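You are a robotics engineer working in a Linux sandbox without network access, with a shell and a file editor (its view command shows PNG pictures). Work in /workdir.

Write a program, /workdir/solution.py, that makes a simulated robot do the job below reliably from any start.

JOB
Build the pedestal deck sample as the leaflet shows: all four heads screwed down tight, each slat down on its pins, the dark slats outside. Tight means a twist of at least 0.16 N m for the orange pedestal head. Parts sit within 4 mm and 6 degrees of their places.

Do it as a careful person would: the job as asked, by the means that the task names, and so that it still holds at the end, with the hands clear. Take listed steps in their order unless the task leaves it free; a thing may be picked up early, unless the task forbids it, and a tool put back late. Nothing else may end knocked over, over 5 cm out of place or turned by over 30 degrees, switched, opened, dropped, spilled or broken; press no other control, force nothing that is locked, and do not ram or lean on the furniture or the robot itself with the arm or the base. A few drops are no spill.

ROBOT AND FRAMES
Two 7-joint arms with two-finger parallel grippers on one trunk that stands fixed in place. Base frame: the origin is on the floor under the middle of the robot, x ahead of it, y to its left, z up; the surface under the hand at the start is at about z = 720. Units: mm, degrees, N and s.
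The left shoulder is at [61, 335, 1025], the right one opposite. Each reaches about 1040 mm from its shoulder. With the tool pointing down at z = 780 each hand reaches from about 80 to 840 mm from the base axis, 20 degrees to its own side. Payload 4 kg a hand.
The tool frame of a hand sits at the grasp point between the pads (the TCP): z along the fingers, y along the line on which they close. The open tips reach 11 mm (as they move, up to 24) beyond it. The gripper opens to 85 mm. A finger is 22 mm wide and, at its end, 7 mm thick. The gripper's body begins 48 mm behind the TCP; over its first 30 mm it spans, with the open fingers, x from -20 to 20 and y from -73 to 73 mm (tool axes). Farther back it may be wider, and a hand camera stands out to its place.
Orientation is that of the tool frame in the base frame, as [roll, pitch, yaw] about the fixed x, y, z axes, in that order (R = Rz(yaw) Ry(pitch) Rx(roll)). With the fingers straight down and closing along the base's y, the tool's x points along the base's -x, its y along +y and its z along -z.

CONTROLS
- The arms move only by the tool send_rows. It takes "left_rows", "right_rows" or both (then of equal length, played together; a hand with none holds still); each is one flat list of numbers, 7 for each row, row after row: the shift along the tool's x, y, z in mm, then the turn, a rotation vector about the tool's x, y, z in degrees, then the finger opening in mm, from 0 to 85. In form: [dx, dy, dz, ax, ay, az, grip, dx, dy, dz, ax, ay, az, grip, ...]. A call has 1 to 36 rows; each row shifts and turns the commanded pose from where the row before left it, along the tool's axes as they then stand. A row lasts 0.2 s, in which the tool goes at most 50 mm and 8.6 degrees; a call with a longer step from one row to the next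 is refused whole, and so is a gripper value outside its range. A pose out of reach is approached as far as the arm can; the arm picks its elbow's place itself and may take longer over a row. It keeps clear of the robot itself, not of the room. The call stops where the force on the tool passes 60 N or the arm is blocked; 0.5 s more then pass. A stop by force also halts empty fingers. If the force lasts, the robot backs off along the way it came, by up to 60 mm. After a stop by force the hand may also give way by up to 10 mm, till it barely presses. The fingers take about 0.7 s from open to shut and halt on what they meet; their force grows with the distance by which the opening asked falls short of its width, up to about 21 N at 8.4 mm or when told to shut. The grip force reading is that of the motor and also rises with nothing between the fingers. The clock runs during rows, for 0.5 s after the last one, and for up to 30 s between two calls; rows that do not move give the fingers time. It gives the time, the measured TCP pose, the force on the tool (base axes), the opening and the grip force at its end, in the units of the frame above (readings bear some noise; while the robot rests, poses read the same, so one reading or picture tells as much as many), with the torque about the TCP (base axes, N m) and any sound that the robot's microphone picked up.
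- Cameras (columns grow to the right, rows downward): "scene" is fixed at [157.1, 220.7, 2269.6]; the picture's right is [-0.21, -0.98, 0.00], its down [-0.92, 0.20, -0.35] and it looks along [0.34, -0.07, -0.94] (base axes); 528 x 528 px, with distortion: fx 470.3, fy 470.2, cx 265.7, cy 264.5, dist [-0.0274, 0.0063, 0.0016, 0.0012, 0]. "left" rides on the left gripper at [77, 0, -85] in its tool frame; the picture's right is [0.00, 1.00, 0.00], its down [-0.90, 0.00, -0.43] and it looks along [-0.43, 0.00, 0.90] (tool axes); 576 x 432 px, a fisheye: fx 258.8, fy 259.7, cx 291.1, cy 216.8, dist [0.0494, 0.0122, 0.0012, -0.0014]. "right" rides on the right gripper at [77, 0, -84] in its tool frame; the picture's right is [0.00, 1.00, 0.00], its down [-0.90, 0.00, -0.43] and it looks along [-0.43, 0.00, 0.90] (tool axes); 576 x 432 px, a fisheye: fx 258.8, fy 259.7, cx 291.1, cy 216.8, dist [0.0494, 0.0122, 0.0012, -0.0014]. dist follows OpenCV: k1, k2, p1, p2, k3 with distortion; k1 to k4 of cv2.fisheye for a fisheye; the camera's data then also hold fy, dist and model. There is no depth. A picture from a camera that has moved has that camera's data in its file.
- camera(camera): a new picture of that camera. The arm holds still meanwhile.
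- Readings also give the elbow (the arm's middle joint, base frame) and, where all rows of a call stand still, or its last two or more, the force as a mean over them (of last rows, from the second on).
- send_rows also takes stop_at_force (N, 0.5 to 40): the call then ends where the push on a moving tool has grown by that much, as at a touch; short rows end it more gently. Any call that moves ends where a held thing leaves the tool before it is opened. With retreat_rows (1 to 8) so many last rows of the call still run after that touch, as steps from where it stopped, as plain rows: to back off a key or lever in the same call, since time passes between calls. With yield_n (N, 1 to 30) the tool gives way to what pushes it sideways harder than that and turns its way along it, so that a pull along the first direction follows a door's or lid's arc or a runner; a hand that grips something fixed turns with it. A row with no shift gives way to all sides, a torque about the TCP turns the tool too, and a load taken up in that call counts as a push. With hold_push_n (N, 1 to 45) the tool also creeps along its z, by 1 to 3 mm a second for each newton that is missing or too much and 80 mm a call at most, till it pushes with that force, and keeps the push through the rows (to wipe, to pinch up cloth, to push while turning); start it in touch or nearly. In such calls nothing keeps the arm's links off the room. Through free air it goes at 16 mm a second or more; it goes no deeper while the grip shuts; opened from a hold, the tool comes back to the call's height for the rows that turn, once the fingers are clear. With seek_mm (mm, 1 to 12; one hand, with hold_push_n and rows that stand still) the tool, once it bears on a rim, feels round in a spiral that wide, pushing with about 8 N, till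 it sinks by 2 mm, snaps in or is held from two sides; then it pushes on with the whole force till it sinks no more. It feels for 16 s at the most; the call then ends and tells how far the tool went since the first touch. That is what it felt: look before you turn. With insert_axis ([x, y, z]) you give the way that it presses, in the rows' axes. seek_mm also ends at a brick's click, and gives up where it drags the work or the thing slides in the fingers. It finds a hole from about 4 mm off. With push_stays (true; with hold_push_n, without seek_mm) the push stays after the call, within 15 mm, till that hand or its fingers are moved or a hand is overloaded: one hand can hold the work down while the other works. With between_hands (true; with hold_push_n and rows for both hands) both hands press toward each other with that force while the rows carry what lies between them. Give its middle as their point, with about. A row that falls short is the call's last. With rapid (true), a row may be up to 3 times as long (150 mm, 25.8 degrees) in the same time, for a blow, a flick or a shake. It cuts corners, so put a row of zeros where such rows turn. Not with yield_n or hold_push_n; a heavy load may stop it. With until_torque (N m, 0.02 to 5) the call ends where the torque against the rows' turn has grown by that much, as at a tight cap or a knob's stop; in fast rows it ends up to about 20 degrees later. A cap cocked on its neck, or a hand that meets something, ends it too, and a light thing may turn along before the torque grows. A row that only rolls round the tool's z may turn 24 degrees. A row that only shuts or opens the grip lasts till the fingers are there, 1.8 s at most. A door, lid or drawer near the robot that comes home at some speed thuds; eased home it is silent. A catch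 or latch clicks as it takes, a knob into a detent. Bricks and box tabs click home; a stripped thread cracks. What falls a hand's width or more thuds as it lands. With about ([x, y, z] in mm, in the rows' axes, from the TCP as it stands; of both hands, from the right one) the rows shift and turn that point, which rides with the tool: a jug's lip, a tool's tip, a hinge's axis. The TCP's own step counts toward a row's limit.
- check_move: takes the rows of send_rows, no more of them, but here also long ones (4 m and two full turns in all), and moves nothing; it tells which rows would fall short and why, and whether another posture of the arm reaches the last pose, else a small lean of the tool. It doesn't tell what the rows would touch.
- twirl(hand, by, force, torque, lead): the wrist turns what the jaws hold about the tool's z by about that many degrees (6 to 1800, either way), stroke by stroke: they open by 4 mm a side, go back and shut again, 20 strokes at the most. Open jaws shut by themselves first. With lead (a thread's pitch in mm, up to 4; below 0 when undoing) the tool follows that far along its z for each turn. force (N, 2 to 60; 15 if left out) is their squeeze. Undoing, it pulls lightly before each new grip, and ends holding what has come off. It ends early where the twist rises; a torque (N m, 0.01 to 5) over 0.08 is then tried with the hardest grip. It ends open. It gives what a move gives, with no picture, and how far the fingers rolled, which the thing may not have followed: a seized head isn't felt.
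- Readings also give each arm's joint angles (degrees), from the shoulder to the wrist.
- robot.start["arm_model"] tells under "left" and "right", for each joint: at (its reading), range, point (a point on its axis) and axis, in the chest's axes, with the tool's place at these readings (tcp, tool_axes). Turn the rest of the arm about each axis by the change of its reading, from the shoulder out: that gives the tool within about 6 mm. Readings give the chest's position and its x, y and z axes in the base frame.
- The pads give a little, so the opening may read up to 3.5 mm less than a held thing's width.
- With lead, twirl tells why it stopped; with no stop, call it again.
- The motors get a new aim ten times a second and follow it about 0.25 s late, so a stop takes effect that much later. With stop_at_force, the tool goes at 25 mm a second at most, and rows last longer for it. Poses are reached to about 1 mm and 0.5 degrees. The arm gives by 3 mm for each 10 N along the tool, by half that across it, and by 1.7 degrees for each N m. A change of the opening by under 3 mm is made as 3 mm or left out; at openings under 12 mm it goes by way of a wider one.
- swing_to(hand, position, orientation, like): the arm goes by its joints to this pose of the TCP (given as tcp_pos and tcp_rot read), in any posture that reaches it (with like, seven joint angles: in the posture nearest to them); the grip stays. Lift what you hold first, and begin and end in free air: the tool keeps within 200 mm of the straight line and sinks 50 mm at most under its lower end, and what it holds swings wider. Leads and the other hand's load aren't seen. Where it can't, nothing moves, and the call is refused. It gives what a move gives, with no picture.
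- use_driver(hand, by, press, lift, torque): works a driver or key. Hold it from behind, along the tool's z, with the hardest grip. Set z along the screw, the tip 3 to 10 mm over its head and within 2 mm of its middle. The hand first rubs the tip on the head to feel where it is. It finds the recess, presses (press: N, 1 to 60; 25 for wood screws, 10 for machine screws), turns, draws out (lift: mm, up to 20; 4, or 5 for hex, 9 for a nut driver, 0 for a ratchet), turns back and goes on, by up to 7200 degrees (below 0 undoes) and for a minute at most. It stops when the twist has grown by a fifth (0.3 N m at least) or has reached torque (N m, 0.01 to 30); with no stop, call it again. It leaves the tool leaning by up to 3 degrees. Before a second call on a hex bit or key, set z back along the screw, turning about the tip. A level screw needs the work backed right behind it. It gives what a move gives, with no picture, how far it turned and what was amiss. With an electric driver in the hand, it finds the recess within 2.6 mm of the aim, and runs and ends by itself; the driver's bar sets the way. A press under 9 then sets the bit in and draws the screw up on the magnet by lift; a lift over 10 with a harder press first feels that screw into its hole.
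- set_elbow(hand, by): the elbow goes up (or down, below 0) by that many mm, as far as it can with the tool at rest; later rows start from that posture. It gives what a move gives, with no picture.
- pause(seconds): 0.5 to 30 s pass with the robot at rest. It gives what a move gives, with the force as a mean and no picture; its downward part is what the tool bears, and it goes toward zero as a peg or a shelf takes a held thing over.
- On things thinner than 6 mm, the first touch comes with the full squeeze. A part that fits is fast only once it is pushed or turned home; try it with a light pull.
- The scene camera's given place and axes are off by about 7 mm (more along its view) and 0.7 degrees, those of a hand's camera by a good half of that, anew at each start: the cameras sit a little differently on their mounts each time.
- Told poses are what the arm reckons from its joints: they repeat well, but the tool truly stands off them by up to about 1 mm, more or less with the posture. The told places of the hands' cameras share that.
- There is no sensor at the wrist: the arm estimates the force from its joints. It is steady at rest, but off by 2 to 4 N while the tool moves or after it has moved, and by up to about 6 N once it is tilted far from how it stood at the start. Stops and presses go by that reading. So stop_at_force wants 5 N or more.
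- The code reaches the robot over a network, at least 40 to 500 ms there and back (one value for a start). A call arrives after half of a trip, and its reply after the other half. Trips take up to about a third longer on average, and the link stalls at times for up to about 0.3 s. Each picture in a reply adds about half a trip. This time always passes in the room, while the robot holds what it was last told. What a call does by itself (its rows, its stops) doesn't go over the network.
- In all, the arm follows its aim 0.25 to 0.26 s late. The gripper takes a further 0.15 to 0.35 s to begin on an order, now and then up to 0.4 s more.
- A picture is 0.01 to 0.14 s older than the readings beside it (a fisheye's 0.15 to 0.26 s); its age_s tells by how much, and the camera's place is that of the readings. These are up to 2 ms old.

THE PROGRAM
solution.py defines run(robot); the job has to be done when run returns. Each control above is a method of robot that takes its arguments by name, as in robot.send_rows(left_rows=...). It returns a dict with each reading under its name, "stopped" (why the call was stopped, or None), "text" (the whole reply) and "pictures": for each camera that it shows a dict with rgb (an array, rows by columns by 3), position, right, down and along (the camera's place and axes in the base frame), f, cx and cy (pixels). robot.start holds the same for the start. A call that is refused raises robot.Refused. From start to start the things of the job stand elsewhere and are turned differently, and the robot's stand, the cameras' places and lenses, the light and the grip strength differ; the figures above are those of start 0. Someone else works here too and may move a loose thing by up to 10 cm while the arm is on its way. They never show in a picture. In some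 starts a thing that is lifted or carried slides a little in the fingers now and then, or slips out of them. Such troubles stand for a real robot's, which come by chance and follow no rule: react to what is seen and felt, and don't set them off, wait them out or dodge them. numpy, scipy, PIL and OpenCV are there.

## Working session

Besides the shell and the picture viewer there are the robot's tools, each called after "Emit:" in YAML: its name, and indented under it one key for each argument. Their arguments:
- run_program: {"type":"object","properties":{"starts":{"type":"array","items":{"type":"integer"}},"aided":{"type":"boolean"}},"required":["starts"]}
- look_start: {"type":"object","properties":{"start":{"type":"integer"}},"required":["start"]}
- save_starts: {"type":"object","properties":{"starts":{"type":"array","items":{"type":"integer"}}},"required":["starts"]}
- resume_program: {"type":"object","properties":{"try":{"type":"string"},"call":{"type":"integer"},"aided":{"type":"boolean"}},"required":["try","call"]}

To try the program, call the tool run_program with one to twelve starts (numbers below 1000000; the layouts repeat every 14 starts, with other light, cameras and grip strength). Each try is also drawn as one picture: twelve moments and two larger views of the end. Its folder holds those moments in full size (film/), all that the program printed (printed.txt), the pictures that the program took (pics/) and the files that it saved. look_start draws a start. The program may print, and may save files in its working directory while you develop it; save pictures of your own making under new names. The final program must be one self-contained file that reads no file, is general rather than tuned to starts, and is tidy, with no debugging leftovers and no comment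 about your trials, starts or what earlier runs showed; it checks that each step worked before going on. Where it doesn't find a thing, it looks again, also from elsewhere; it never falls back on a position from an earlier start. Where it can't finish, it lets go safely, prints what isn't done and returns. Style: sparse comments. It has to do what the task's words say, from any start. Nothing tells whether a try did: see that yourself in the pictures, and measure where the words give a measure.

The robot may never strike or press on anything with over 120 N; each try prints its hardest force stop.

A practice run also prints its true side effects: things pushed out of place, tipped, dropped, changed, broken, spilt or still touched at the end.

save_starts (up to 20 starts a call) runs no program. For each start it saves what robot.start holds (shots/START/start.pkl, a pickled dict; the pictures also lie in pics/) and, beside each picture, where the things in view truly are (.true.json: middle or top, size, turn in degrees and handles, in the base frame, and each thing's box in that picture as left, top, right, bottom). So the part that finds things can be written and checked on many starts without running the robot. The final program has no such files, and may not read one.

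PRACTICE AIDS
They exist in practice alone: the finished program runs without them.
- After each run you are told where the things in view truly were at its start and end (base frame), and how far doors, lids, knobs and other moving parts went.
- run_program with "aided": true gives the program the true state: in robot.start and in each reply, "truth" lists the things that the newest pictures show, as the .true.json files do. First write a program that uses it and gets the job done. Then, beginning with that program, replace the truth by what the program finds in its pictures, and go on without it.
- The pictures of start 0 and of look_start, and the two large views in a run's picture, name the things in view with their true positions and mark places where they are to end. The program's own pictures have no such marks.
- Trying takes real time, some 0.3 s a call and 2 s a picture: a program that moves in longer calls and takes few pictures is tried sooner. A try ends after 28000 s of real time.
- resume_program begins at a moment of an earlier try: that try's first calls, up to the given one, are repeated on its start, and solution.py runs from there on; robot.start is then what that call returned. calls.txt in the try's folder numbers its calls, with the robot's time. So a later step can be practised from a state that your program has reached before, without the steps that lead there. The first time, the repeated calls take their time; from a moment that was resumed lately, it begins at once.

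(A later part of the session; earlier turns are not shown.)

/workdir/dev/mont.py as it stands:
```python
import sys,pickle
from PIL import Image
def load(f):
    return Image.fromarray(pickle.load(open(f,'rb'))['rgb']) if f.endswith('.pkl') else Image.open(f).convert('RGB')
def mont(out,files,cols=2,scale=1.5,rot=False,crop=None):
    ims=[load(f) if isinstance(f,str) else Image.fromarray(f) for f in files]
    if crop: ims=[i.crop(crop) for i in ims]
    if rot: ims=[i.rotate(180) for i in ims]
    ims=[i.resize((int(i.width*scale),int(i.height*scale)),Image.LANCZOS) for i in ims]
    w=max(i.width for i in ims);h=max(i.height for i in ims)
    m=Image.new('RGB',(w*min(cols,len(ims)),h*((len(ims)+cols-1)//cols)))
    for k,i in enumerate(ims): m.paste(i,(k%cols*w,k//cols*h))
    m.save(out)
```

```bash
cd /workdir; sed -n 330,639p src/h_job.py; cat src/z_debug.py
```

```text
            self.drag(self.drags(part))
        raise Trouble(f'a {part.kind} lies awkwardly')

    def nearest_arm(self, part):
        return min(self.arms, key=lambda arm: np.linalg.norm(arm.shoulder - part.middle))

    def drags(self, part):
        """Ways to free a part, with their costs: into a seat next to it, to a clearer place, or a neighbour away."""
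        terrain, skin = self.terrain(part), part.solid.skin(4.)
        leaning, surface = np.abs(part.pose[2, :3]).max() < .92, cKDTree(part.skin(4.))
        ways = [apply(seat @ inv(part.pose), part.middle) - part.middle for seat in self.free_seats(part.kind)
                if off_seat(part, seat)[1] < 30 and lean(part.pose) < 35]
        for way in ways or np.vstack([ring(length, 0, 24) for length in (12, 20, 32)]):
            poses = np.array([shift(*way[:2] * share) @ part.pose for share in np.linspace(0, 1, 7)])
            climb, points = terrain.rise(poses, skin, 0), apply(poses[-1], skin)
            crowd = np.mean([terrain.under(points, margin) > part.middle[2] for margin in (5, 10, 15, 22)])
            off_board = (terrain.under(points) <= terrain.table).mean()
            far = max(np.linalg.norm((part.middle + way - self.nearest_arm(part).shoulder)[:2]) - 710, 0) / 200
            yield crowd + off_board + far + leaning + (climb.max() > max(climb[0], 0) + 3), part, way * [1, 1, 0]
        for other in self.loose:
            points = other.skin(4.)
            if other is not part and surface.query(points)[0].min() < 12:
                way = 40 * unit((other.middle - surface.data[surface.query(other.middle)[1]]) * [1, 1, 0])
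                covered = Terrain([self.board, part]).under(other.middle, 8) > points[:, 2].max()
                yield .6 + covered + 2 * (terrain.under(points + way) <= terrain.table).mean(), other, way

    def drag(self, options):
        """Slides a part under the finger tips, in the best of these ways that has not failed before."""
        def cost(option):
            hindrance, thing, way = option
            return hindrance + sum(np.linalg.norm(start - thing.middle) < 10 and unit(way) @ unit(earlier) > .6
                                   for start, earlier in self.dragged)

        _, part, way = min(options, key=cost)
        arm, top = self.nearest_arm(part), np.r_[part.middle[:2], Terrain([self.board, part]).under(part.middle, 7)]
        self.dragged.append((part.middle, way))
        self.lose(part)
        if abs(self.touch(arm, part, top, heading(part.pose) + np.arange(0, 360, 90), 0)) < 8:
            goal = shift(*way) @ arm.aim
            arm.send([arm.aim] * 3 + arm.route([goal], 3) + [goal], hold_push_n=8)
        arm.aim = arm.pose
        arm.move(arm.drawn_in(raised(arm.pose, 40)))

    def hand_over(self, given, onward):
        """Passes a bar from the right hand to the left, which takes it a quarter turn nearer to its top."""
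        giver, taker, part = self.right, self.left, self.right.load
        place = shift(*apply(self.board.pose, (-40, -270, 120))) @ turn(x=45 - 90 * quarter(given))
        self.travel(giver, place @ shift(z=-SECTIONS[part.kind][1] / 2) @ inv(giver.hold))
        self.measure_hold(giver, giver.look())
        hand = cKDTree(apply(giver.pose, np.vstack(hand_points(given.width, given.opening))))
        choice = cheapest(Choice(cost + grip.cost + taker.strain(tool[None])[0], grip) for cost, grip in onward
                          for tool in [part.pose @ grip.pose] if quarter(grip) == quarter(given) - 1
                          and hand.query(apply(tool, np.vstack(hand_points(grip.width, grip.opening))))[0].min() > 15)
        if choice.cost == np.inf:
            raise Trouble(f'a {part.kind} cannot be handed over')
        grip = choice.grip
        tool, taker.grip = part.pose @ grip.pose, grip.opening
        taker.move(taker.drawn_in(tool @ shift(z=-100)), tool @ shift(z=-45))
        if taker.feel(tool, step=5) or not taker.grasp(part, grip):
            giver, given = taker, grip
        giver.load = None
        giver.set_grip(given.opening)
        giver.move(*(giver.drawn_in(giver.pose @ shift(z=-by)) for by in (15, 35, 100)), giver.rest)
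        if not taker.load:
            raise Trouble(f'a {part.kind} was not handed over')
        return grip

    def fetch(self, step):
        """Gets a part for this step into the left hand, the right way up."""
        kind, seat = step[0], self.seat(step)
        parts = [part for part in self.loose if part.kind == kind]
        parts = [part for part in parts if part in self.strays] or parts
        part, terrain = parts[0], self.terrain(parts[0])
        onward = [(choose(self.left, seat, twists(kind, 'seat'), grip, terrain, DROP[kind]).cost, grip)
                  for grip in grips(kind)]
        if min(cost for cost, _ in onward) == np.inf:
            raise Trouble(f'the seat of a {kind} is out of reach')
        if kind in DISCS or part.pose[2, 2] > abs(part.pose[2, 1]):
            return self.obtain(self.left, parts, onward)
        sides = [(3 * quarter(grip), grip) for grip in odd_grips(kind)
                 if quarter(grip) in (1, 2) and grip.pose[0, 3] < -25 and -.1 < grip.pose[0, 2] < .5]
        while quarter(given := self.obtain(self.right, [part], sides)) == 2:
            spots = list(self.spots(part, self.arms)[0])
            grip = self.hand_over(given, [(self.place(self.left, part, grip, spots, terrain).cost, grip)
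                                          for grip in odd_grips(kind) if quarter(grip) == 1])
            self.set_down(self.left, grip, self.place(self.left, part, grip, spots, terrain).spot)
        return self.hand_over(given, onward)

    def make_room(self, step):
        """Moves aside the parts that the hand could hardly get at once this step is done."""
        kind = step[0]
        deck, coming = Thing('deck', self.paver.pose), Thing(kind, self.seat(step))
        for part in list(self.loose):
            alone = part.kind == kind and sum(other.kind == kind for other in self.loose) == 1
            gap, stray = deck.distance(part.skin(8.)).min(), part in self.strays
            aloft = part.skin(8.)[:, 2].min() > deck.pose[2, 3] + 5 or (gap < 0 and stray)
            if (part.kind == kind and (alone or stray)) or (gap > 85 and not aloft):
                continue
            others, any_grip = self.things(part) + [self.room], [(0, grip) for grip in grips(part.kind)]
            now, then = (choose_pick(self.left, part.kind, part.pose, Terrain(others + more), any_grip).cost
                         for more in ([], [coming]))
            if (aloft or then > now + 1.6) and (plan := self.plan_relay(part, self.left, any_grip)).arm:
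                self.relay(plan)

    # ------------------------------------------------------------ fitting parts

    def insert(self, step, grip):
        arm, part, kind = self.left, self.left.load, step[0]
        terrain = self.terrain(part)

        def aim():
            seat, held = self.seat(step), grip._replace(pose=inv(arm.hold))
            choice = choose(arm, seat, twists(kind, 'seat'), held, terrain, DROP[kind] + 1, 3)
            if choice.cost == np.inf:
                raise Trouble(f'a {kind} cannot be seated as it is held')
            return seat, seat @ choice.twist @ inv(arm.hold), choice.rise

        seat, tool, rise = aim()
        self.travel(arm, arm.drawn_in(raised(tool, ENTRY[kind] + 22)))
        for dx, dy in ((0, 0), (0, 0), (0, 1.2), (0, -1.2), (1.2, 0), (-1.2, 0), (0, 2.2), (0, -2.2)):
            for _ in range(3):
                view = arm.look()
                self.measure_hold(arm, view, unseen=0)
                self.track_deck(view, self.things())
                before, (seat, tool, rise) = tool, aim()
                arm.feel(arm.drawn_in(raised(tool, ENTRY[kind] + 8)), step=5)
                if apart(before, tool) < 2.5 and np.linalg.norm(rotvec(inv(before) @ tool)) < 3:
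                    break
            tool = raised(shift(*seat[:3, :3] @ (dx, dy, 0)) @ tool, rise + .5)
            arm.feel(arm.drawn_in(raised(tool, max(ENTRY[kind] + 3 - rise, 0))), tool, force=6, step=2)
            if part.pose[2, 3] - seat[2, 3] < max(ENTRY[kind] - 3.5, rise + 2):
                pads = apply(arm.pose, (0, 0, tip(arm.gap) - 8))
                upright = about(apply(part.pose, (0, 0, 14)), turn(*-swing(part.pose[:3, 2])))
                return self.let_go(arm, grip.opening, (apply(upright, pads) - pads) * [1, 1, 0] * (kind == 'rim'))
            arm.move(arm.drawn_in(raised(arm.pose, 10)))
        raise Trouble(f'a {kind} did not go into its seat')

    def inspect(self, part, seat, heights=(0, 5, 11)):
        """Gives how far the part is seen to stand over its seat and beside it."""
        arm = self.left
        if part.kind in ('joist', 'rim'):
            side = arm.pose[:3, 1] * [1, 1, 0]
            side *= -np.sign(side @ arm.stretch(arm.pose))
            arm.move(arm.drawn_in(shift(*side * (70 + side @ (seat[:3, 3] - arm.pose[:3, 3]))) @ arm.pose))
        view, others, before = arm.look(), self.things(part), self.paver.pose
        part.pose = seat
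        self.track_deck(view, others + [part])
        seat = self.paver.pose @ inv(before) @ seat
        sigma = (1.5, 1, 3, 3, 2, 1) if len(heights) > 1 else (2, 1, .3, .2, .2, 1)
        if best_fit(part, [view], others, [seat @ shift(z=z) for z in heights], sigma) < SEEN:
            return np.inf, np.inf
        return off_seat(part, seat)

    def touch(self, arm, part, point, yaws, opening):
        """Sets the finger tips down on a point of the part. Gives how far over it they came to bear."""
        over = shift(*point + tip(opening) * UP)
        tools = np.array([arm.leaned(over @ turn(z=yaw) @ DOWN, point) for yaw in yaws])
        clear = self.terrain(part).rise(tools, hand_points(opening, opening)[1], 6) < -3
        costs = np.where(clear, arm.strain(tools, 5), np.inf)
        if costs.min() == np.inf:
            raise Trouble(f'a {part.kind} is out of reach')
        tool, arm.grip = tools[costs.argmin()], opening
        self.travel(arm, arm.drawn_in(raised(tool, 40)))
        if not arm.feel(arm.drawn_in(raised(tool, 20)), step=5):
            arm.feel(raised(tool, -12), force=9, step=2)
        return apply(arm.pose, hand_shape(opening)[0].corners)[:, 2].min() - point[2]

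    def press(self, part, seat):
        """Pushes on the part's middle. Gives how far it is felt to stand over its seat."""
        arm, top = self.left, apply(seat, (0, 0, SECTIONS[part.kind][1]))
        yaws = [arm.bearing(top)] if part.kind in DISCS else [heading(seat), heading(seat) + 180]
        high = self.touch(arm, part, top, yaws, 28 if part.kind in DISCS else 0 if part.kind == 'rim' else 14)
        arm.grip = 70
        arm.move(arm.drawn_in(raised(arm.pose, 50)))
        return high if high > -5 else np.inf

    def seated(self, part, step, fell_in):
        """Checks by eye, and by a push where that leaves doubt; the gaps of the deck hide a slat's height."""
        high, beside = (np.inf, 0) if fell_in or part.kind in SLATS else self.inspect(part, self.seat(step))
        if high > 2.2 and beside < 5:
            high = self.press(part, self.seat(step))
            if high < 2.2:
                _, beside = self.inspect(part, self.seat(step), heights=[0])
        return high < 2.2 and beside < 3.5

    def fit_part(self, step):
        fell_in = [part for part in self.loose if part.kind == step[0] and off_seat(part, self.seat(step))[1] < 3.5
                   and lean(part.pose) < 12 and self.pushes[step] < 2]
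        self.pushes[step] = self.pushes[step] + 1 if fell_in else 0
        if fell_in:
            part = fell_in[0]
        else:
            grip = self.fetch(step)
            part = self.left.load
            self.insert(step, grip)
        if not self.seated(part, step, fell_in):
            self.lose(part)
            raise Trouble(f'a {part.kind} does not sit right')
        self.loose.remove(part)
        self.placed[step] = part

    def screw(self, step):
        """Turns a head down stroke by stroke, slowly at the end, until it stalls the wrist twice over."""
        arm, head, stud = self.left, self.placed[step], self.paver.pose @ shift(*step[1:])
        facing = shift(*stud[:3, 3]) @ turn(z=arm.bearing(stud[:3, 3]))

        def tool(roll, height):
            return facing @ turn(z=roll) @ shift(z=max(height, HEAD_TIGHT) + 17) @ DOWN @ turn(y=tilt) @ shift(z=-10)

        def rolled():
            side = (inv(facing) @ arm.aim)[:3, 1]
            return np.degrees(np.arctan2(side[0], -side[1]))

        for tilt in range(0, 32, 2):
            rolls = [roll for roll in range(0, 101, 20) if np.isfinite(arm.strain(tool(roll, HEAD_TIGHT)[None])[0])]
            if len(rolls) > 3:
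                break
        else:
            raise Trouble('a head is out of reach')
        height, sweep, stalls = min(HEAD_LOOSE, (inv(stud) @ head.pose)[2, 3] + .5), rolls[-1], 0
        arm.grip = 68
        self.travel(arm, arm.drawn_in(raised(tool(sweep, height), 65)))
        blocked = arm.feel(arm.drawn_in(raised(tool(sweep, height), 30)), tool(sweep, height), step=5)
        while not blocked and stalls < 2 and height > HEAD_TIGHT - 1.2 * LEAD:
            if rolled() < 25 - sweep:
                arm.set_grip(68)
                arm.take_up_drift(.6)
                arm.send([tool(roll, height) for roll in np.r_[np.arange(rolled(), sweep, 8.), sweep, sweep]])
            arm.set_grip(0)
            if abs(arm.gap - 52) > 4:
                break
            roll, free = rolled(), (height - HEAD_TIGHT) / LEAD * 360 - 70
            angles = spread(0, min(free, roll + sweep), 7) if free > 25 else spread(0, roll + sweep, 3.5)
            stroke = [tool(roll - angle, height - angle / 360 * LEAD) for angle in angles + angles[0]]
            stopped = arm.send(stroke, until_torque=STALL_TORQUE)
            turned = roll - rolled()
            height -= turned / 360 * LEAD
            stalls = stalls + 1 if stopped and turned < 6 else 0
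            if stopped:
                arm.set_grip(68)
        self.let_go(arm, 68)
        high, beside = self.inspect(head, stud @ shift(z=HEAD_TIGHT))
        if beside > 3:
            del self.placed[step]
            self.lose(head)
        if stalls < 2 or high > 2.2 or beside > 3:
            raise Trouble('a head is not screwed down')
        head.pose = self.paver.pose @ shift(*step[1:], HEAD_TIGHT)

    # ------------------------------------------------------------ the whole

    def free_hands(self):
        """Puts down by feel whatever is still held."""
        for arm in self.arms:
            if arm.tangled:
                arm.untangle()
        for arm in self.arms:
            if part := arm.load:
                grip = Grip(inv(arm.hold), round(arm.gap), min(round(arm.gap) + 14, 85), 0, 0)
                place = self.place(arm, part, grip, self.spots(part, {arm, self.left})[0], self.terrain(part))
                if place.cost == np.inf:
                    raise Trouble(f'there is no place to set a {part.kind} down')
                tool = place.spot @ place.way.twist @ grip.pose
                self.travel(arm, arm.drawn_in(raised(tool, 40)))
                arm.feel(raised(tool, place.way.rise - 2), force=6, step=2.5)
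                self.lose(part)
                self.let_go(arm, grip.opening)

    def do(self, step):
        kind = step[0]
        self.free_hands()
        while self.lost:
            part = self.lost.pop()
            self.search(part.kind, part.middle)
        if step not in self.placed:
            if not any(part.kind == kind for part in self.loose):
                self.search(kind)
            if not any(part.kind == kind for part in self.loose):
                raise Hopeless(f'no {kind} was found')
            self.make_room(step)
            self.fit_part(step)
        if kind == 'head':
            self.screw(step)

    def withdraw(self):
        self.free_hands()
        for arm in self.arms:
            self.travel(arm, arm.rest)

    def persist(self, work, patience):
        """Tells whether the work went through before the patience ran out."""
        while patience > 0:
            try:
                work()
                return True
            except (Trouble, self.robot.Refused) as trouble:
                print(f'Trouble: {trouble}.')
                patience -= 6 if isinstance(trouble, Hopeless) else 1
                if isinstance(trouble, Slipped):
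                    self.lose(trouble.part)
        return False


def run(robot):
    job, todo = Job(robot), list(STEPS)
    if job.persist(job.survey, 3):
        while todo and job.persist(functools.partial(job.do, todo[0]), 16):
            todo.pop(0)
        job.persist(job.withdraw, 3)
    print('Not done: ' + ', '.join(kind for kind, _, _ in todo) if todo else 'The deck sample is built.')


# ---------------------------------------------------------------- development only
import pickle, time, traceback, base64
np.set_printoptions(precision=2, suppress=True, linewidth=200)
SNAP = None
HOOK = None
MODES = []
class Rec:
    def __init__(s, r):
        s.r = r; s.start = r.start; s.f = open('rec.pkl', 'wb'); s.put('start', {}, r.start); s.Refused = r.Refused; s.n = 0; s.clock = 0; s.last = r.start; s.truth = []
    def put(s, *a): pickle.dump(a, s.f); s.f.flush()
    def __getattr__(s, n):
        def f(**k):
            s.n += 1
            try: o = getattr(s.r, n)(**k)
            except s.Refused as e: s.put(n, k, {'refused': str(e)}); raise
            s.put(n, k, o); s.clock = o.get('clock', s.clock); s.last = o
            if n == 'camera': s.truth = o.get('truth') or []
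            return o
        return f
def snapshot(job):
    st = {k: v for k, v in ROB.start.items() if k not in ('pictures', 'text', 'truth')}
    st['pictures'] = {c: {k: v for k, v in p.items() if k != 'rgb'} for c, p in ROB.start['pictures'].items()}
    T = lambda t: (t.kind, t.pose.tolist())
    return dict(start=st, paver=T(job.paver), board=T(job.board), loose=[T(t) for t in job.loose], racks=[T(t) for t in job.racks], placed={k: T(t) for k, t in job.placed.items()}, lost=[T(t) for t in job.lost],
                arms=[(a.aim.tolist(), a.grip, a.camera.mount.tolist(), a.camera.plywood.tolist()) for a in job.arms])
def restore(job, S):
    T = lambda t: Thing(t[0], np.array(t[1]))
    job.paver, job.board = T(S['paver']), T(S['board']); job.room = Thing('room', job.board.pose)
    job.loose, job.racks, job.lost = ([T(t) for t in S[k]] for k in ('loose', 'racks', 'lost')); job.placed = {k: T(t) for k, t in S['placed'].items()}
    for a, (f, g, m, p) in zip(job.arms, S['arms']): a.aim, a.grip, a.camera.mount, a.camera.plywood = np.array(f), g, np.array(m), np.array(p)
_run = run
def run(robot):
    global ROB, RNG
    ROB = robot if hasattr(type(robot), 'replay') else Rec(robot)
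    RNG = np.random.default_rng(int(abs(robot.start['pictures']['left']['cx'] * 1000 + robot.start['left_tcp_pos'][0] * 10)) if not SNAP else 1)
    if MODES: INJECT.update(MODES[RNG.integers(len(MODES))]); print('practice drops', INJECT)
    if SNAP:
        S = pickle.loads(base64.b64decode(SNAP)); ROB.start = S['start']; del STEPS[:STEPS.index(S['step'])]
        for p in ROB.start['pictures'].values(): p['rgb'] = np.zeros((432, 576, 3))
        if S.get('count'): del STEPS[S['count']:]
        def survey(job):
            restore(job, S); r = ROB.pause(seconds=.5)
            for a in job.arms: a.read(r)
            if HOOK: HOOK(job)
        Job.survey = survey
    try: _run(ROB)
    except RuntimeError as e: print(e)
    except Exception: print(traceback.format_exc()[-700:])
    print('END clock', ROB.clock, 'cpu', round(time.process_time()))
DBG = open('dbg.txt', 'w')
def log(*a): print('#%d t%.0f' % (ROB.n, ROB.clock), *a, flush=True, file=DBG)
NAMES = {'black': 'pad', 'orang': 'head', 'alumi': 'joist', 'ivory': 'rim', 'sand ': 'sand', 'walnu': 'walnut', 'pedes': 'paver'}
def err(t):
    c = apply(t.pose, (t.solid.low + t.solid.high) / 2); s = '%s at %s yaw %.1f lean %.1f' % (t.kind, c.round(1), heading(t.pose), lean(t.pose))
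    tr = ROB.truth['things'] if isinstance(ROB.truth, dict) else ROB.truth
    same = [x for x in tr if NAMES.get(x['name'][:5]) == t.kind]
    if not same: return s
    x = min(same, key=lambda x: np.linalg.norm(x['centre'] - c))
    return s + ' | err %s yaw %.1f tilt %s' % ((c - x['centre']).round(1), 0 if t.kind in DISCS else wrap(heading(t.pose) - x['yaw'] - 90 * (t.kind == 'joist'), 180), x['tilt'])
_send = Arm.send
INJECT = {}; LEFT = 0; COUNT = None; LIMIT = 2300
def send(self, poses, **o):
    global COUNT, LEFT
    if ROB.clock > LIMIT: raise RuntimeError('time')
    if self.load and COUNT is not None:
        if COUNT < len(poses):
            way = [self.aim, *poses[:COUNT + 3]][:37]; part = self.load; k = COUNT; COUNT = None; LEFT -= 1
            rows = [round(float(v), 5) for i, (a, b) in enumerate(zip(way, way[1:])) for T in [inv(a) @ b] for v in (*T[:3, 3], *rotvec(T), 0 if i < k else self.width + 6)]
            self.read(ROB.send_rows(**{self.name + '_rows': rows}, **o)); self.aim = self.pose; self.load = None; self.grip = round(self.width + 6)
            log('INJECTED', part.kind, part.middle.round()); raise Slipped(part)
        COUNT -= len(poses)
    r = _send(self, poses, **o); L = ROB.last
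    sound = [l for l in L.get('text', '').split('\n') if 'sound' in l.lower() or 'heard' in l.lower()]
    log('   ', self.name[0], len(poses), 'to', poses[-1][:3, 3].round(1), 'err', (self.pose[:3, 3] - poses[-1][:3, 3]).round(1), np.linalg.norm(rotvec(inv(self.pose) @ poses[-1])).round(1),
        'gap', self.gap, 'F', L[self.name + '_wrist_force'], 'j', np.round(L[self.name + '_joint angles']).astype(int)[[2, 3, 5, 6]], 'T' if 'until_torque' in o else 't', self.twist, *(['STOP', r[11:70]] if r else []), *sound)
    return r
Arm.send = send
def wrapm(cls, name, after):
    old = getattr(cls, name)
    def f(self, *a, **k):
        try: r = old(self, *a, **k)
        except Trouble as e:
            if not hasattr(e, 'logged'): log('!!', name, e); e.logged = 1
            raise
        if after: log(' ', name, after(self, r, *a))
        return r
    setattr(cls, name, f)
_bf = best_fit
def best_fit(part, *a, **k):
    global MERIT, BEFORE
    BEFORE = part.pose; MERIT = _bf(part, *a, **k); return MERIT
def change(p): return 'merit %.2f moved %s %s; %s' % (MERIT, (p.pose[:3, 3] - BEFORE[:3, 3]).round(1), rotvec(inv(BEFORE) @ p.pose).round(1), err(p))
wrapm(Job, 'still_there', lambda j, r, p, *a: change(p))
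wrapm(Job, 'measure_hold', lambda j, r, arm, *a: change(arm.load))
wrapm(Job, 'inspect', lambda j, r, p, *a: '%s %s' % (np.round(r, 1), change(p)))
wrapm(Job, 'track_deck', lambda j, r, *a: '%s %.2f' % (j.paver.pose[:3, 3].round(1), heading(j.paver.pose)))
wrapm(Job, 'take_stock', lambda j, r, *a: '\n' + '\n'.join('      ' + err(t) for t in j.loose if t.kind == a[1]))
wrapm(Job, 'press', lambda j, r, *a: '%.1f' % r); wrapm(Job, 'find_deck', lambda j, r, *a: '%s %.2f' % (j.paver.pose[:3, 3].round(1), heading(j.paver.pose))); wrapm(Arm, 'untangle', lambda a, r: a.joints)
for n in ('pick', 'insert', 'screw', 'fit_part', 'set_down', 'search', 'travel', 'hand_over', 'drag'): wrapm(Job, n, None if n == 'travel' else lambda *a: 'done')
_grasp = Arm.grasp
def grasp(self, part, grip):
    global COUNT
    two = self.name == 'left' and self.pose[2, 3] > 830 and abs(self.pose[2, 1]) > .6
    r = _grasp(self, part, grip); log('  grasp', self.name, r, 'gap', self.gap, 'of', grip.width, 'tilt %.0f' % (180 - lean(self.pose)))
    COUNT = int(RNG.integers(5, 15)) if LEFT > 0 and not two else None
    return r
Arm.grasp = grasp
_do = Job.do
def do(self, step):
    global LEFT, COUNT, LASTSTEP
    if step == LASTSTEP: return _do(self, step)
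    LEFT = INJECT.get(step[0], 0); COUNT = None; LASTSTEP = step
    log('STEP', step); pickle.dump(dict(snapshot(self), step=step, call=ROB.n), open('snap%02d.pkl' % ALLSTEPS.index(step), 'wb')); return _do(self, step)
Job.do = do; ALLSTEPS = list(STEPS); LASTSTEP = None
```

```bash
cd /workdir; ls runs | tail -14; cat dev/ev.sh dev/lg.sh dev/pic.py dev/rp.py dev/sb.py; R=$(ls -d runs/021*82); cat $R/printed.txt | head -60; head -70 $R/dbg.txt | cut -c1-200
```

```text
019_start12
020_start12
021_start70
021_start71
021_start72
021_start73
021_start74
021_start75
021_start76
021_start77
021_start79
021_start80
021_start82
021_start83
# ev RUN FROM TO : events only
awk -v a=$2 -v b=$3 '/^#/{n=substr($1,2)+0; on=(n>=a&&n<=b); if(last){print last; last=""}; if(on&&($3~/^(!!|STEP|INJECTED|grasp|touch|press|drag|hand_over|set_down|untangle)$/))print; next} {if(on&&n>26)last=$0}' /workdir/runs/$1/dbg.txt | sed -E 's/ +/ /g; s/\[ /[/g; s/ \]/]/g; s/, /,/g; s/ t[0-9]+ / /' | cut -c1-130
# lg RUN FROM TO [short]
awk -v a=$2 -v b=$3 -v s=$4 '/^#/{n=substr($1,2)+0; if(n>=a&&n<=b&&(!s||($3!="l"&&$3!="r"&&$3!="track_deck"&&$4!="done")||/STOP|heard/))print}' /workdir/runs/$1/dbg.txt | sed -E 's/ +/ /g; s/\[ /[/g; s/ \]/]/g; s/, /,/g; s/: the force on the tool.*/ force/; s/ \((left|right) hand\)//' | cut -c1-190
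# python3 dev/pic.py RUN N... : pictures by call number
import sys,pickle; sys.path.insert(0,'dev')
from mont import mont
f=open(f'runs/{sys.argv[1]}/rec.pkl','rb'); want=list(map(int,sys.argv[2:])); ims=[]
for i in range(max(want)+1):
    n,k,o=pickle.load(f)
    if i in want: ims.append(o['pictures'][k['camera']]['rgb'])
mont('/tmp/m.png',ims,2 if len(ims)<5 else 3,1.1 if len(ims)<5 else .8)
# python3 dev/rp.py RUN... : replays a run with its own solution.py and saves the state at each picture in cases.pkl
import sys,os,pickle,glob,tempfile,inspect
import numpy as np
NEW=os.environ.get('NEW')
def replay(run):
    d=os.path.abspath(glob.glob(f'/workdir/runs/{run}')[-1]); f=open(d+'/rec.pkl','rb'); rec=[]
    while True:
        try: rec.append(pickle.load(f))
        except Exception: break
    class End(BaseException): pass
    class R:
        replay=1
        class Refused(Exception): pass
        def __init__(s): s.start=s.last=rec[0][2]; s.n=0; s.clock=0; s.truth=[]
        def __getattr__(s,n):
            def f(**k):
                s.n+=1
                if s.n>=len(rec) or rec[s.n][0]!=n: print('diverged at',s.n); raise End
                o=rec[s.n][2]
                if 'refused' in o: raise s.Refused(o['refused'])
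                s.clock=o.get('clock',s.clock); s.last=o
                if n=='camera': s.truth=o.get('truth') or []
                return o
            return f
    os.chdir(tempfile.mkdtemp()); G={'__name__':'sol'}; exec(compile(open('/workdir/solution.py' if NEW else d+'/solution.py').read(),'sol','exec'),G)
    cases={}; J=[]; init=G['Job'].__init__; look=G['Arm'].look
    def i2(s,r): init(s,r); J.append(s)
    def l2(s,*a,**k):
        v=look(s,*a,**k); j=J[0]; fr=sys._getframe(1)
        if j.board:
            part=fr.f_locals.get('part') or s.load
            cases[G['ROB'].n]=dict(who=fr.f_code.co_name,arm=s.name,pic=G['ROB'].last['pictures'][s.name],gap=s.gap,cam=dict(vars(s.camera)),pose=s.pose,truth=G['ROB'].truth,
              part=part and (part.kind,part.pose),held=bool(s.load),others=[(t.kind,t.pose) for t in j.things(part)],seat=fr.f_locals.get('seat'))
        return v
    G['Job'].__init__=i2; G['Arm'].look=l2
    if not NEW: G['print']=lambda *a,**k:None
    else: G['DBG']=sys.stdout
    try: G['run'](R())
    except End: pass
    if not NEW: pickle.dump(cases,open(d+'/cases.pkl','wb')); print(run,len(cases))
for r in sys.argv[1:]: replay(r)
# search bench: python3 dev/sb.py 'RUNGLOB' [n ...]
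exec(open('dev/h.py').read())
def centre(t): return apply(t.pose,(t.solid.low+t.solid.high)/2)
def triples(g):
    for p in sorted(glob.glob(f'runs/{g}/cases.pkl')):
        run=p.split('/')[1]; C=_cases(run); ns=sorted(C); groups=[]
        for a,n in zip([None]+ns,ns):
            if C[n]['who']!='look_from': continue
            if a is None or C[a]['who']!='look_from' or n-a>3: groups.append([])
            groups[-1].append(n)
        for gr in groups:
            if len(gr)>=3: yield run,gr[:3]
        _cases.cache_clear()
def setup(run,ns):
    cs=[case(run,n) for n in ns]; tr={}
    for c in cs:
        for t in (c.truth['things'] if isinstance(c.truth,dict) else c.truth): tr[tuple(t['centre'])]=t
    tr=list(tr.values()); others=[]; used=set()
    for o in cs[-1].others:
        same=[t for t in tr if NAMES.get(t['name'][:5])==o.kind and id(t) not in used]
        t=min(same,key=lambda t:np.linalg.norm(t['centre']-centre(o)),default=None)
        if o.kind in COUNTS and t is not None and np.linalg.norm(t['centre']-centre(o))<7: used.add(id(t))
        elif o.kind in COUNTS and lean(o.pose)>5: continue
        others.append(o)
    near=np.mean([c.pose[:3,3] for c in cs],0); near[2]=731
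    want=[t for t in tr if id(t) not in used and NAMES.get(t['name'][:5]) in COUNTS and np.abs(t['centre']-near)[:2].max()<170]
    return cs,others,near,want
if __name__=='__main__':
  for run,ns in triples(sys.argv[1]):
    if sys.argv[2:] and str(ns[0]) not in sys.argv[2:]: continue
    cs,others,near,want=setup(run,ns)
    job=Job.__new__(Job); job.board,job.paver=others[:2]; job.loose=others[2:]; job.placed={}; job.strays=[]
    for st in STEPS:
        if st[0] in('head','pad','joist') or ('joist',0,-STUD_Y) in job.placed:
            for o in list(job.loose):
                if o.kind==st[0] and apart(o.pose,job.seat(st)@shift(z=-12*(o.kind=='head')))<5: job.placed[st]=o; job.loose.remove(o)
    for kind in COUNTS:
        if job.missing(kind)>0:
            t0=time.process_time(); job.strays=[]; V=[c.view for c in cs]; job.find_deck(V); job.take_stock(V,kind,near,True)
            cs[-1].truth=[t for t in want if NAMES[t['name'][:5]]==kind]
            print(run[4:],ns[0],kind,'true',[(t['centre'],t['tilt']) for t in cs[-1].truth],'found',[(terr(cs[-1],p) if cs[-1].truth else centre(p).round(),round(float(support(p,V,job.things())),2)) for p in job.strays],[round(float(lean(p.pose))) for p in job.strays],'%.0fs'%(time.process_time()-t0),flush=True)
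            if sys.argv[2:]: mont('/tmp/m.png',[draw(v,job.strays,2,job.things()) for v in V],3,.75,crop=(220,80,930,700))
practice drops {'head': 1, 'rim': 2, 'sand': 1}
Trouble: a head left the fingers.
Trouble: a head left the fingers.
Trouble: a head left the fingers.
Trouble: a head left the fingers.
Trouble: no joist was found.
Trouble: no joist was found.
Trouble: no joist was found.
Not done: joist, rim, rim, sand, sand, walnut, walnut
END clock 1264.9 cpu 205
#1 t2     l 7 to [703.9 191.3 903.6] err [-0.2 -0.1 -0.9] 0.1 gap 85.1 F [0.6, 1.4, -0.6] j [-32  42  84 125] t -0.13
#3 t6     l 13 to [673.4 201.6 883.6] err [ 0.2 -0.4 -0.1] 0.3 gap 85.1 F [-0.8, 0.3, 1.2] j [-11  39  91  46] t -0.05
#5 t9     l 14 to [659.2 169.2 883.6] err [-0.2  0.5  0.4] 0.1 gap 85.1 F [-0.6, 0.0, 1.8] j [  4  72  56 -41] t -0.05
#7 t13     l 15 to [691.6 155.  883.6] err [-0.3 -0.1 -0.6] 0.1 gap 85.1 F [0.6, -0.7, -0.2] j [  11   67   60 -102] t 0.01
#9 t16     l 9 to [671.7 483.5 943.6] err [-0.1  0.2 -0.6] 0.2 gap 85.1 F [-0.6, 0.9, 1.3] j [ 18  49  83 -75] t 0.01
#11 t19     l 10 to [647.9 656.2 923.6] err [-0.4  0.1 -0.1] 0.3 gap 85.1 F [-0.5, 0.8, -0.3] j [ 5 34 87  2] t 0.03
#13 t22     l 12 to [ 300.1  369.9 1014.8] err [-0.4 -0.6 -0.6] 0.1 gap 85.1 F [-0.2, 1.2, -0.4] j [ -6 119  68  11] t -0.13
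#14 t24     r 5 to [ 683.6 -261.2  943.6] err [-0.   0.5 -0.4] 0.2 gap 85.1 F [-0.9, -0.9, 0.7] j [-47  49  87 133] t 0.08
#16 t27     r 11 to [ 674.2 -295.9  933.6] err [-0.4 -0.3  0.8] 0.1 gap 85.1 F [2.4, 0.2, -0.6] j [-33  54  81  59] t 0.11
#18 t30     r 11 to [ 695.6 -250.4  933.6] err [0.1 0.1 0.1] 0.3 gap 85.1 F [1.7, -0.5, 0.4] j [-15  46  83 -16] t 0.05
#20 t33     r 11 to [ 638.3 -256.6  933.6] err [-0.4 -0.3  0.4] 0.4 gap 85.1 F [0.6, -0.7, -0.4] j [  2  66  72 -91] t 0.12
#22 t35     r 7 to [654.5  -7.6 913.6] err [-0.7  0.4  0. ] 0.2 gap 85.1 F [1.4, -1.7, -2.8] j [  -1   33   88 -102] t 0.01
#24 t38     r 11 to [617.2  54.7 903.6] err [-0.6  0.6 -0.2] 0.2 gap 85.1 F [1.5, -1.3, -1.1] j [-12  34  86 -30] t 0.09
#26 t42     r 14 to [ 300.1 -370.1 1014.8] err [-1.4  0.5  0.2] 0.3 gap 85.1 F [1.4, -2.5, -1.0] j [ -3 119  68  10] t 0.0
#26 t42   take_stock 
      head at [ 668.  -241.7  756.8] yaw 0.0 lean 0.1 | err [-0.   0.3 -0.2] yaw 0.0 tilt 0
      head at [ 573.1 -151.9  757.3] yaw 0.0 lean 0.0 | err [0.1 0.1 0.3] yaw 0.0 tilt 0
      head at [ 555.9 -241.7  757. ] yaw 0.0 lean 0.0 | err [-0.1  0.3 -0. ] yaw 0.0 tilt 0
      head at [ 716.1 -139.7  757.1] yaw 0.0 lean 0.0 | err [0.1 0.3 0.1] yaw 0.0 tilt 0
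#26 t42   take_stock 
      sand at [672.6 617.4 740.1] yaw -0.2 lean 0.0 | err [-0.4 -0.6 -0.9] yaw -0.2 tilt 0
      sand at [673.5 458.1 740.6] yaw -0.2 lean 0.2 | err [ 0.5  0.1 -0.4] yaw -0.2 tilt 0
#26 t42   take_stock 
      walnut at [672.8 538.  740.4] yaw -0.2 lean 0.1 | err [-0.2 -0.  -0.6] yaw -0.2 tilt 0
      walnut at [673.7 378.  740.6] yaw -0.2 lean 0.2 | err [ 0.7 -0.  -0.4] yaw -0.2 tilt 0
#26 t42   take_stock 
      rim at [668.  688.  754.7] yaw -0.2 lean 0.0 | err [-0.   0.   0.7] yaw -0.2 tilt 0
      rim at [668.6 733.1 754.8] yaw -0.2 lean 0.3 | err [0.6 0.1 0.8] yaw -0.2 tilt 0
#26 t42   take_stock 
      joist at [672.8 -69.8 750.2] yaw 0.1 lean 0.1 | err [-0.2  0.2  0.2] yaw 0.1 tilt 0
#26 t42   take_stock 
      pad at [ 699.2 -372.7  735. ] yaw 0.0 lean 0.0 | err [ 0.2  0.3 -0. ] yaw 0.0 tilt 0
      pad at [ 554.1 -330.7  734.9] yaw 0.0 lean 0.0 | err [ 0.1  0.3 -0.1] yaw 0.0 tilt 0
      pad at [ 789.3 -335.5  735. ] yaw 0.0 lean 0.0 | err [ 0.3  0.5 -0. ] yaw 0.0 tilt 0
      pad at [ 830.3 -185.7  733. ] yaw -1.1 lean 21.8 | err [0.3 0.3 1. ] yaw 0.0 tilt 22
#26 t42 STEP ('head', 52.0, 85.0)
#27 t57     l 15 to [ 573.1 -151.9  822.4] err [1.1 0.3 0.1] 0.4 gap 69.2 F [0.1, -0.1, 1.3] j [-20  27  84 -18] t -0.01
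#28 t57   still_there merit 0.91 moved [ 0.3 -0.   0. ] [-0.  -0.1 -0. ]; head at [ 573.3 -151.9  757.3] yaw -30.0 lean 0.1 | err [0.3 0.1 0.3] yaw 0.0 tilt 0
#29 t61     l 16 to [ 573.3 -151.9  757.4] err [ 1.1  0.8 -0.3] 0.3 gap 69.2 F [-1.6, 0.7, 0.3] j [-20  33  75 -19] t 0.02
#30 t61   still_there merit 0.86 moved [-0.1 -0.3  0.1] [-0.  -0.1 -0. ]; head at [ 573.2 -152.2  757.4] yaw -30.0 lean 0.2 | err [ 0.2 -0.2  0.4] yaw 0.0 tilt 0
#31 t64     l 2 to [ 573.3 -151.9  757.4] err [1.1 0.6 0.2] 0.3 gap 54.0 F [-1.4, 0.7, 0.1] j [-20  33  75 -19] t 0.07
#31 t64   grasp left True gap 54.0 of 53 tilt 0
#32 t65     l 5 to [ 574.4 -151.3  773.6] err [ 1.2  0.6 -0.2] 0.0 gap 54.0 F [0.1, -0.5, 0.2] j [-20  32  77 -19] t -0.2
#32 t65   pick done
#33 t68 INJECTED head [664.  73. 812.]
#33 t68 !! travel a head left the fingers
#34 t71     l 13 to [644.6  44.  911.4] err [ 0.8  0.  -0.6] 0.3 gap 84.7 F [-0.1, -1.0, 0.7] j [-40  44  85  82] t -0.02
#36 t75     l 13 to [663.7  73.3 911.4] err [ 0.6 -0.4 -0. ] 0.2 gap 84.7 F [-0.3, -1.0, -0.2] j [-23  42  84  -8] t -0.12
#38 t78     l 13 to [671.5 107.4 911.4] err [-0.1 -0.8  0.5] 0.1 gap 84.7 F [-0.4, -0.8, 1.3] j [ -5  45  81 -99] t -0.18
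#39 t78   find_deck [688.4 182.9 731.4] -0.14
#39 t78   still_there merit 0.77 moved [-0.3 -0.6 -0.3] [-0.1 -0.  -0.3]; joist at [672.5 -70.4 749.9] yaw -0.2 lean 0.1 | err [-0.5 -0.4 -0.1] yaw -0.2 tilt 0
#39 t78   take_stock 
      head at [ 668.  -241.7  756.8] yaw 0.0 lean 0.1 | err [-0.   0.3 -0.2] yaw 0.0 tilt 0
      head at [ 555.9 -241.7  757. ] yaw 0.0 lean 0.0 | err [-0.1  0.3 -0. ] yaw 0.0 tilt 0
      head at [ 716.1 -139.7  757.1] yaw 0.0 lean 0.0 | err [0.1 0.3 0.1] yaw 0.0 tilt 0
      head at [643.8  16.  762.1] yaw -1.3 lean 14.3 | err [-0.2 -0.  -0.9] yaw 0.0 tilt 14
#39 t78   search done
#40 t87     l 19 to [636.   13.3 827.4] err [-0.3  0.  -0.5] 0.2 gap 68.8 F [-1.2, 0.3, 1.6] j [-26  49  76  16] t 0.15
#41 t87   still_there merit 0.86 moved [0.2 0.1 0. ] [-0.4 -0.1 -0. ]; head at [644.1  16.2 762.1] yaw -60.5 lean 14.0 | err [ 0.1  0.2 -0.9] yaw 0.0 tilt 14
#42 t91     l 16 to [643.5  17.3 762.4] err [-0.2  0.3 -0.8] 0.1 gap 68.8 F [-0.7, 0.4, 0.8] j [-24  50  70  15] t 0.16
#43 t91   still_there merit 0.68 moved [-0.1 -0.2  0.3] [ 0.1 -0.5  0.1]; head at [643.9  16.2 762.5] yaw -60.5 lean 13.7 | err [-0.1  0.2 -0.5] yaw 0.0 tilt 14
#44 t94     l 2 to [643.5  17.3 762.4] err [-0.1  0.2 -0.3] 0.1 gap 54.0 F [-0.6, 0.5, 0.8] j [-24  50  70  15] t 0.16
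#44 t94   grasp left True gap 54.0 of 53 tilt 8
#45 t95     l 5 to [643.4  17.5 778.1] err [ 0.2 -0.2 -0.1] 0.0 gap 54.0 F [-0.1, 0.8, -1.2] j [-24  49  71  16] t -0.19
#45 t95   pick done
#46 t98     l 13 to [739.9 268.9 824.7] err [ 0.3 -0.3  0.4] 0.3 gap 54.0 F [-1.1, -0.3, 0.5] j [-35  48  70  45] t 0.06
#47 t98   measure_hold merit 0.76 moved [ 0.1 -0.4  0.5] [ 0.2 -0.2  0. ]; head at [740.8 267.2 826.3] yaw -60.4 lean 0.3 | err [-0.2  0.2  0.3] yaw 0.0 tilt 1
#47 t98   track_deck [687.8 183.1 731.2] -0.21
#48 t100     l 4 to [739.4 269.3 810. ] err [ 0.5 -0.   0.6] 0.4 gap 54.0 F [-1.0, 1.0, 0.5] j [-34  48  69  45] t 0.01
#49 t103     l 11 to [739.4 269.3 793.5] err [ 0.2 -0.4  0.6] 0.4 gap 54.0 F [-0.1, 0.3, 0.6] j [-34  49  67  44] t 0.14
```

```bash
cd /workdir; for r in 017_start12 019_start12 ; do grep -A3 "take_stock" runs/$r/dbg.txt | grep joist | head -3; done; ls runs | grep -E "start(12|26|40|54|68|82)$"; ls runs/021_start82; sh dev/ev.sh 021_start82 27 2000 | tail -30; ls shots | head -100 | tr '\n' ' '
```

```text
      joist at [673.1 -70.5 750. ] yaw -0.0 lean 0.0 | err [ 0.1 -0.5 -0. ] yaw -0.0 tilt 0
      joist at [831.8 -13.3 750.8] yaw 178.1 lean 4.5 | err [-1.2 -1.3  1.8] yaw 0.1 tilt 5
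006_start12
009_start26
010_start12
012_start12
015_start40
016_start54
017_start12
018_start12
019_start12
020_start12
021_start82
calls.txt
dbg.txt
film
film.png
pics
printed.txt
rec.pkl
snap00.pkl
snap01.pkl
snap02.pkl
snap03.pkl
snap04.pkl
snap05.pkl
snap06.pkl
snap07.pkl
snap08.pkl
snap09.pkl
solution.py
#165 grasp left True gap 53.6 of 53 tilt 30
#172 set_down done
#177 grasp left True gap 53.6 of 53 tilt 7
#221 STEP ('head',-52.0,-85.0)
#226 grasp left True gap 52.8 of 53 tilt 23
#228 INJECTED head [647. 15. 813.]
#228 !! travel a head left the fingers
 head at [680.2 29.5 751.6] yaw 163.4 lean 136.6 | err [0.2 -0.5 -0.4] yaw 0.0 tilt 136
#239 grasp left True gap 52.8 of 53 tilt 52
#246 set_down done
#251 grasp left True gap 54.0 of 53 tilt 8
#295 STEP ('pad',52.0,85.0)
#301 grasp right True gap 45.2 of 48 tilt 0
#308 set_down done
#314 grasp left True gap 45.2 of 48 tilt 0
#322 STEP ('pad',52.0,-85.0)
#328 grasp right True gap 44.8 of 48 tilt 0
#335 set_down done
#341 grasp left True gap 44.8 of 48 tilt 8
#349 STEP ('pad',-52.0,85.0)
#355 grasp right True gap 45.6 of 48 tilt 7
#362 set_down done
#368 grasp left True gap 45.6 of 48 tilt 0
#376 STEP ('pad',-52.0,-85.0)
#382 grasp right True gap 44.8 of 48 tilt 21
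#389 set_down done
#395 grasp left True gap 44.8 of 48 tilt 0
#407 STEP ('joist',0,85.0)
#412 grasp left True gap 30.0 of 30 tilt 7
#423 STEP ('joist',0,-85.0)
0 1 10 11 12 13 2 3 4 5 6 7 8 9 
```

```bash
cd /workdir; export OMP_NUM_THREADS=1 OPENBLAS_NUM_THREADS=1; python3 dev/pic.py 021_start82 2 4 23 25; cat dev/h.py dev/mock.py
```

```text
import sys,pickle,json,glob,time
sys.path.insert(0,'dev')
for f in sorted(glob.glob('src/[a-y]_*.py')): exec(compile(open(f).read(),f,'exec'))
from mont import mont
np.set_printoptions(precision=2,suppress=True,linewidth=200)
NAMES={'black':'pad','orang':'head','alumi':'joist','ivory':'rim','sand ':'sand','walnu':'walnut','pedes':'paver'}
def truth(s):
    seen={}
    for c in ('scene','left','right'):
        for t in json.load(open(f'shots/{s%14}/pics/000_{c}.true.json'))['things']: seen[tuple(t['centre'])]=t
    out=[]
    for t in seen.values():
        k=NAMES[t['name'][:5]]
        if k=='paver': continue
        th=Thing(k,shift(*t['centre'])@turn(z=t['yaw']+90*(k=='joist'))@shift(z=-t['size'][2]/2)); th.tilt=t['tilt']; out.append(th)
    return out
def old(n,run):
    c=pickle.load(open(f'runs/{run}/{n}.pkl','rb')); c['tool']=np.eye(4); c['tool'][:3,:3]=c['R']; c['tool'][:3,3]=c['p']; return c
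def draw(view,things,sc=2,others=(),mask=False):
    im=np.clip((view.image+1.5*view.image.mean(2,keepdims=True))/2.5,0,255).astype(np.uint8)
    if mask: im[view.free==0,2]=120
    im=cv2.resize(im,None,fx=sc,fy=sc,interpolation=cv2.INTER_CUBIC)
    for t in things:
        o=Outline(t,view,others,2.5)
        for p,m,s in zip(o.pixels(o.points),o.misses(),o.strength): cv2.circle(im,tuple(np.round((p+.5)*sc-.5).astype(int).tolist()),1 if sc>1.5 else 0,(0,255,0) if abs(m)<1.3 and s>6 else (0,120,255),-1)
    return im
def records(run):
    f=open(glob.glob(f'runs/{run}/rec.pkl')[-1],'rb'); out=[]
    while True:
        try: out.append(pickle.load(f))
        except Exception: return out
def P(o,a):
    T=shift(*o[a+'_tcp_pos']); T[:3,:3]=Rotation.from_euler('xyz',o[a+'_tcp_rot'],degrees=True).as_matrix(); return T
def all_views(run):
    rec=records(run); last=rec[0][2]; cams={a:Camera(last['pictures'][a],P(last,a)) for a in ('left','right')}; V={'left':[],'right':[]}
    for i,(n,k,o) in enumerate(rec):
        if 'left_tcp_pos' in o: last=o
        if n=='camera' and k['camera'] in cams:
            a=k['camera']; v=View(o['pictures'][a],cams[a],P(last,a),last[a+'_finger_gap']); v.n=i; v.truth=o.get('truth'); v.gap=last[a+'_finger_gap']; V[a].append(v)
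    return V['left'],V['right']
def survey_views(s,run=None):
    if s<14 and not run:
        Q=[[old(side+str(i),'006_start%d'%s) for i in range(6)] for side in 'LR']; cams=[Camera(p[0],p[0]['tool']) for p in Q]
        L,Rv=[[View(p,c,p['tool'],85) for p in ps] for ps,c in zip(Q,cams)]
    else: L,Rv=all_views(run or '009_start%d'%s)
    paver=Thing('paver',shift(688+50*(s%14==1),183,731))
    calibrate(L[:4],[paver],[(9,9,9,.01,.01,2)]); calibrate(Rv[:6],[paver],[(.1,.1,.1,.01,.01,.02)]); learn_plywood(paver,L[:6]); learn_plywood(paver,Rv[:6])
    return paver,L,Rv
ALL=(0,1,4,12,13,15,17,19,20,23,24,25,26)

class Case: pass
@functools.lru_cache(None)
def _cases(run): return pickle.load(open(glob.glob(f'runs/{run}/cases.pkl')[-1],'rb'))
def case(run,n):
    d=_cases(run)[n]; c=Case(); c.__dict__.update(d); cam=Camera.__new__(Camera); cam.__dict__.update(d['cam']); c.run=run; c.n=n
    c.view=View(d['pic'],cam,d['pose'],d['gap']); c.part=d['part'] and Thing(*d['part']); c.others=[Thing(*o) for o in d['others']]; return c
def cases(runs,who=None,kind=None):
    for p in sorted(glob.glob(f'runs/{runs}/cases.pkl')):
        run=p.split('/')[1]
        for n,d in _cases(run).items():
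            if (not who or d['who'] in who) and (not kind or d['part'] and d['part'][0] in kind): yield case(run,n)
def terr(c,t=None):
    t=t or c.part; m=apply(t.pose,(t.solid.low+t.solid.high)/2); same=[x for x in c.truth if NAMES.get(x['name'][:5])==t.kind]
    if not same: return None
    x=min(same,key=lambda x:np.linalg.norm(x['centre']-m)); return np.r_[m-x['centre'],0 if t.kind in DISCS else wrap(heading(t.pose)-x['yaw']-90*(t.kind=='joist'),180),lean(t.pose),x['tilt']].round(1)
# kinematic mock: vision is replaced by the believed poses
exec(open('dev/h.py').read())
class Mock:
    class Refused(Exception): pass
    def __init__(s,n):
        s.start=pickle.load(open(f'shots/{n%14}/start.pkl','rb')); s.r=dict(s.start); s.T={}; s.clock=0; s.turn=0; s.pics=0; s.maxreach=0; s.maxroll=0
        for a in ('left','right'):
            T=shift(*s.r[a+'_tcp_pos']); T[:3,:3]=Rotation.from_euler('xyz',s.r[a+'_tcp_rot'],degrees=True).as_matrix(); s.T[a]=T
    def send_rows(s,left_rows=None,right_rows=None,**o):
        a='left' if left_rows else 'right'; rows=np.reshape(left_rows or right_rows,(-1,7)); arm=getattr(s.job,a); s.r['stopped']=None; k=3 if o.get('rapid') else 1
        assert len(rows)<=36 and np.linalg.norm(rows[:,:3],axis=1).max()<=50*k and np.linalg.norm(rows[:,3:6],axis=1).max()<=8.6*k,rows
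        roll=arm.roll
        for r in rows:
            s.T[a]=s.T[a]@nudge(r); s.clock+=.2; st=arm.stretch(s.T[a]); s.maxreach=max(s.maxreach,np.linalg.norm(st))
            roll=arm.coordinates(s.T[a],roll)[6]-arm.bearing(arm.shoulder+st)
            if s.clock>20: s.maxroll=max(s.maxroll,abs(roll))
            if 'until_torque' in o:
                s.turn+=np.linalg.norm(r[3:6])
                if s.turn>1075: s.r['stopped']='torque'; break
        if 'stop_at_force' in o: s.turn=0
        s.r[a+'_torque']=[0,0,-.4*bool(s.r['stopped'])]; s.clock+=.8
        s.r[a+'_joint angles']=[0]*6+[roll*arm.roll_sign]
        s.r[a+'_finger_gap']=rows[-1,6] or s.width
        s.r[a+'_tcp_pos']=s.T[a][:3,3]; s.r[a+'_tcp_rot']=Rotation.from_matrix(s.T[a][:3,:3]).as_euler('xyz',degrees=True); return s.r
    def pause(s,seconds): s.clock+=seconds+.3; return s.r
def look(self): self.robot.pics+=1
Arm.look=look
Job.still_there=lambda *a:True; Job.measure_hold=Job.track_deck=lambda *a,**k:None
def best_fit(part,views,others,starts,*a): part.pose=starts[0]; return 1
_g=Arm.grasp
def grasp(self,part,grip):
    self.robot.width=grip.width; return _g(self,part,grip)
Arm.grasp=grasp
_pr=Job.press
Job.press=lambda *a:(_pr(*a),0)[1]
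_ho=Job.hand_over
Job.hand_over=lambda *a:(print(' HAND',end=''),_ho(*a))[1]
Job.search=lambda *a:None
_pick=Job.pick
def pick(self,arm,part,c):
    self.robot.width=c.grip.width; g=_pick(self,arm,part,c); print(' %s%s%.0f/%.0f'%(arm.name[0].upper(),part.kind[:2],180-lean(arm.pose),c.rise),end=''); return g
Job.pick=pick
_lg=Job.let_go
def let_go(self,arm,*a):
    if arm.load and lean(arm.load.pose)>.5: print(' lean%.0f'%lean(arm.load.pose),end='')
    if arm.load and arm.load.pose[2,3]<740: print('>(%.0f,%.0f)'%tuple(arm.load.pose[:2,3]),end='')
    _lg(self,arm,*a)
Job.let_go=let_go
def world(n):
    r=Mock(n); job=r.job=Job(r); dx=50*(n%14==1); job.paver=Thing('paver',shift(688+dx,183,731)); job.board=Thing('board',shift(668+dx,182,720)); job.room=Thing('room',job.board.pose)
    job.loose=truth(n); ter=Terrain([job.board])
    for t in job.loose:
        t.pose[2,3]=731
        if t.tilt>2:
            t.pose=min(ter.tippings(t),key=lambda p:abs(lean(p)-t.tilt))
    job.racks=[Thing('rack',p.pose) for p in job.loose if p.kind=='rim']
    for a in job.arms: a.move(a.rest)
    return r,job
if __name__=='__main__':
  for n in (map(int,sys.argv[1:]) if sys.argv[1:] else range(14)):
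    r,job=world(n); t=time.time(); print(n,end='')
    for st in STEPS:
        if not job.persist(functools.partial(job.do,st),16): print('FAIL',st); break
    print(' | clock %.0f pics %d reach %.0f roll %.0f cpu %.0f'%(r.clock,r.pics,r.maxreach,r.maxroll,time.time()-t))
```

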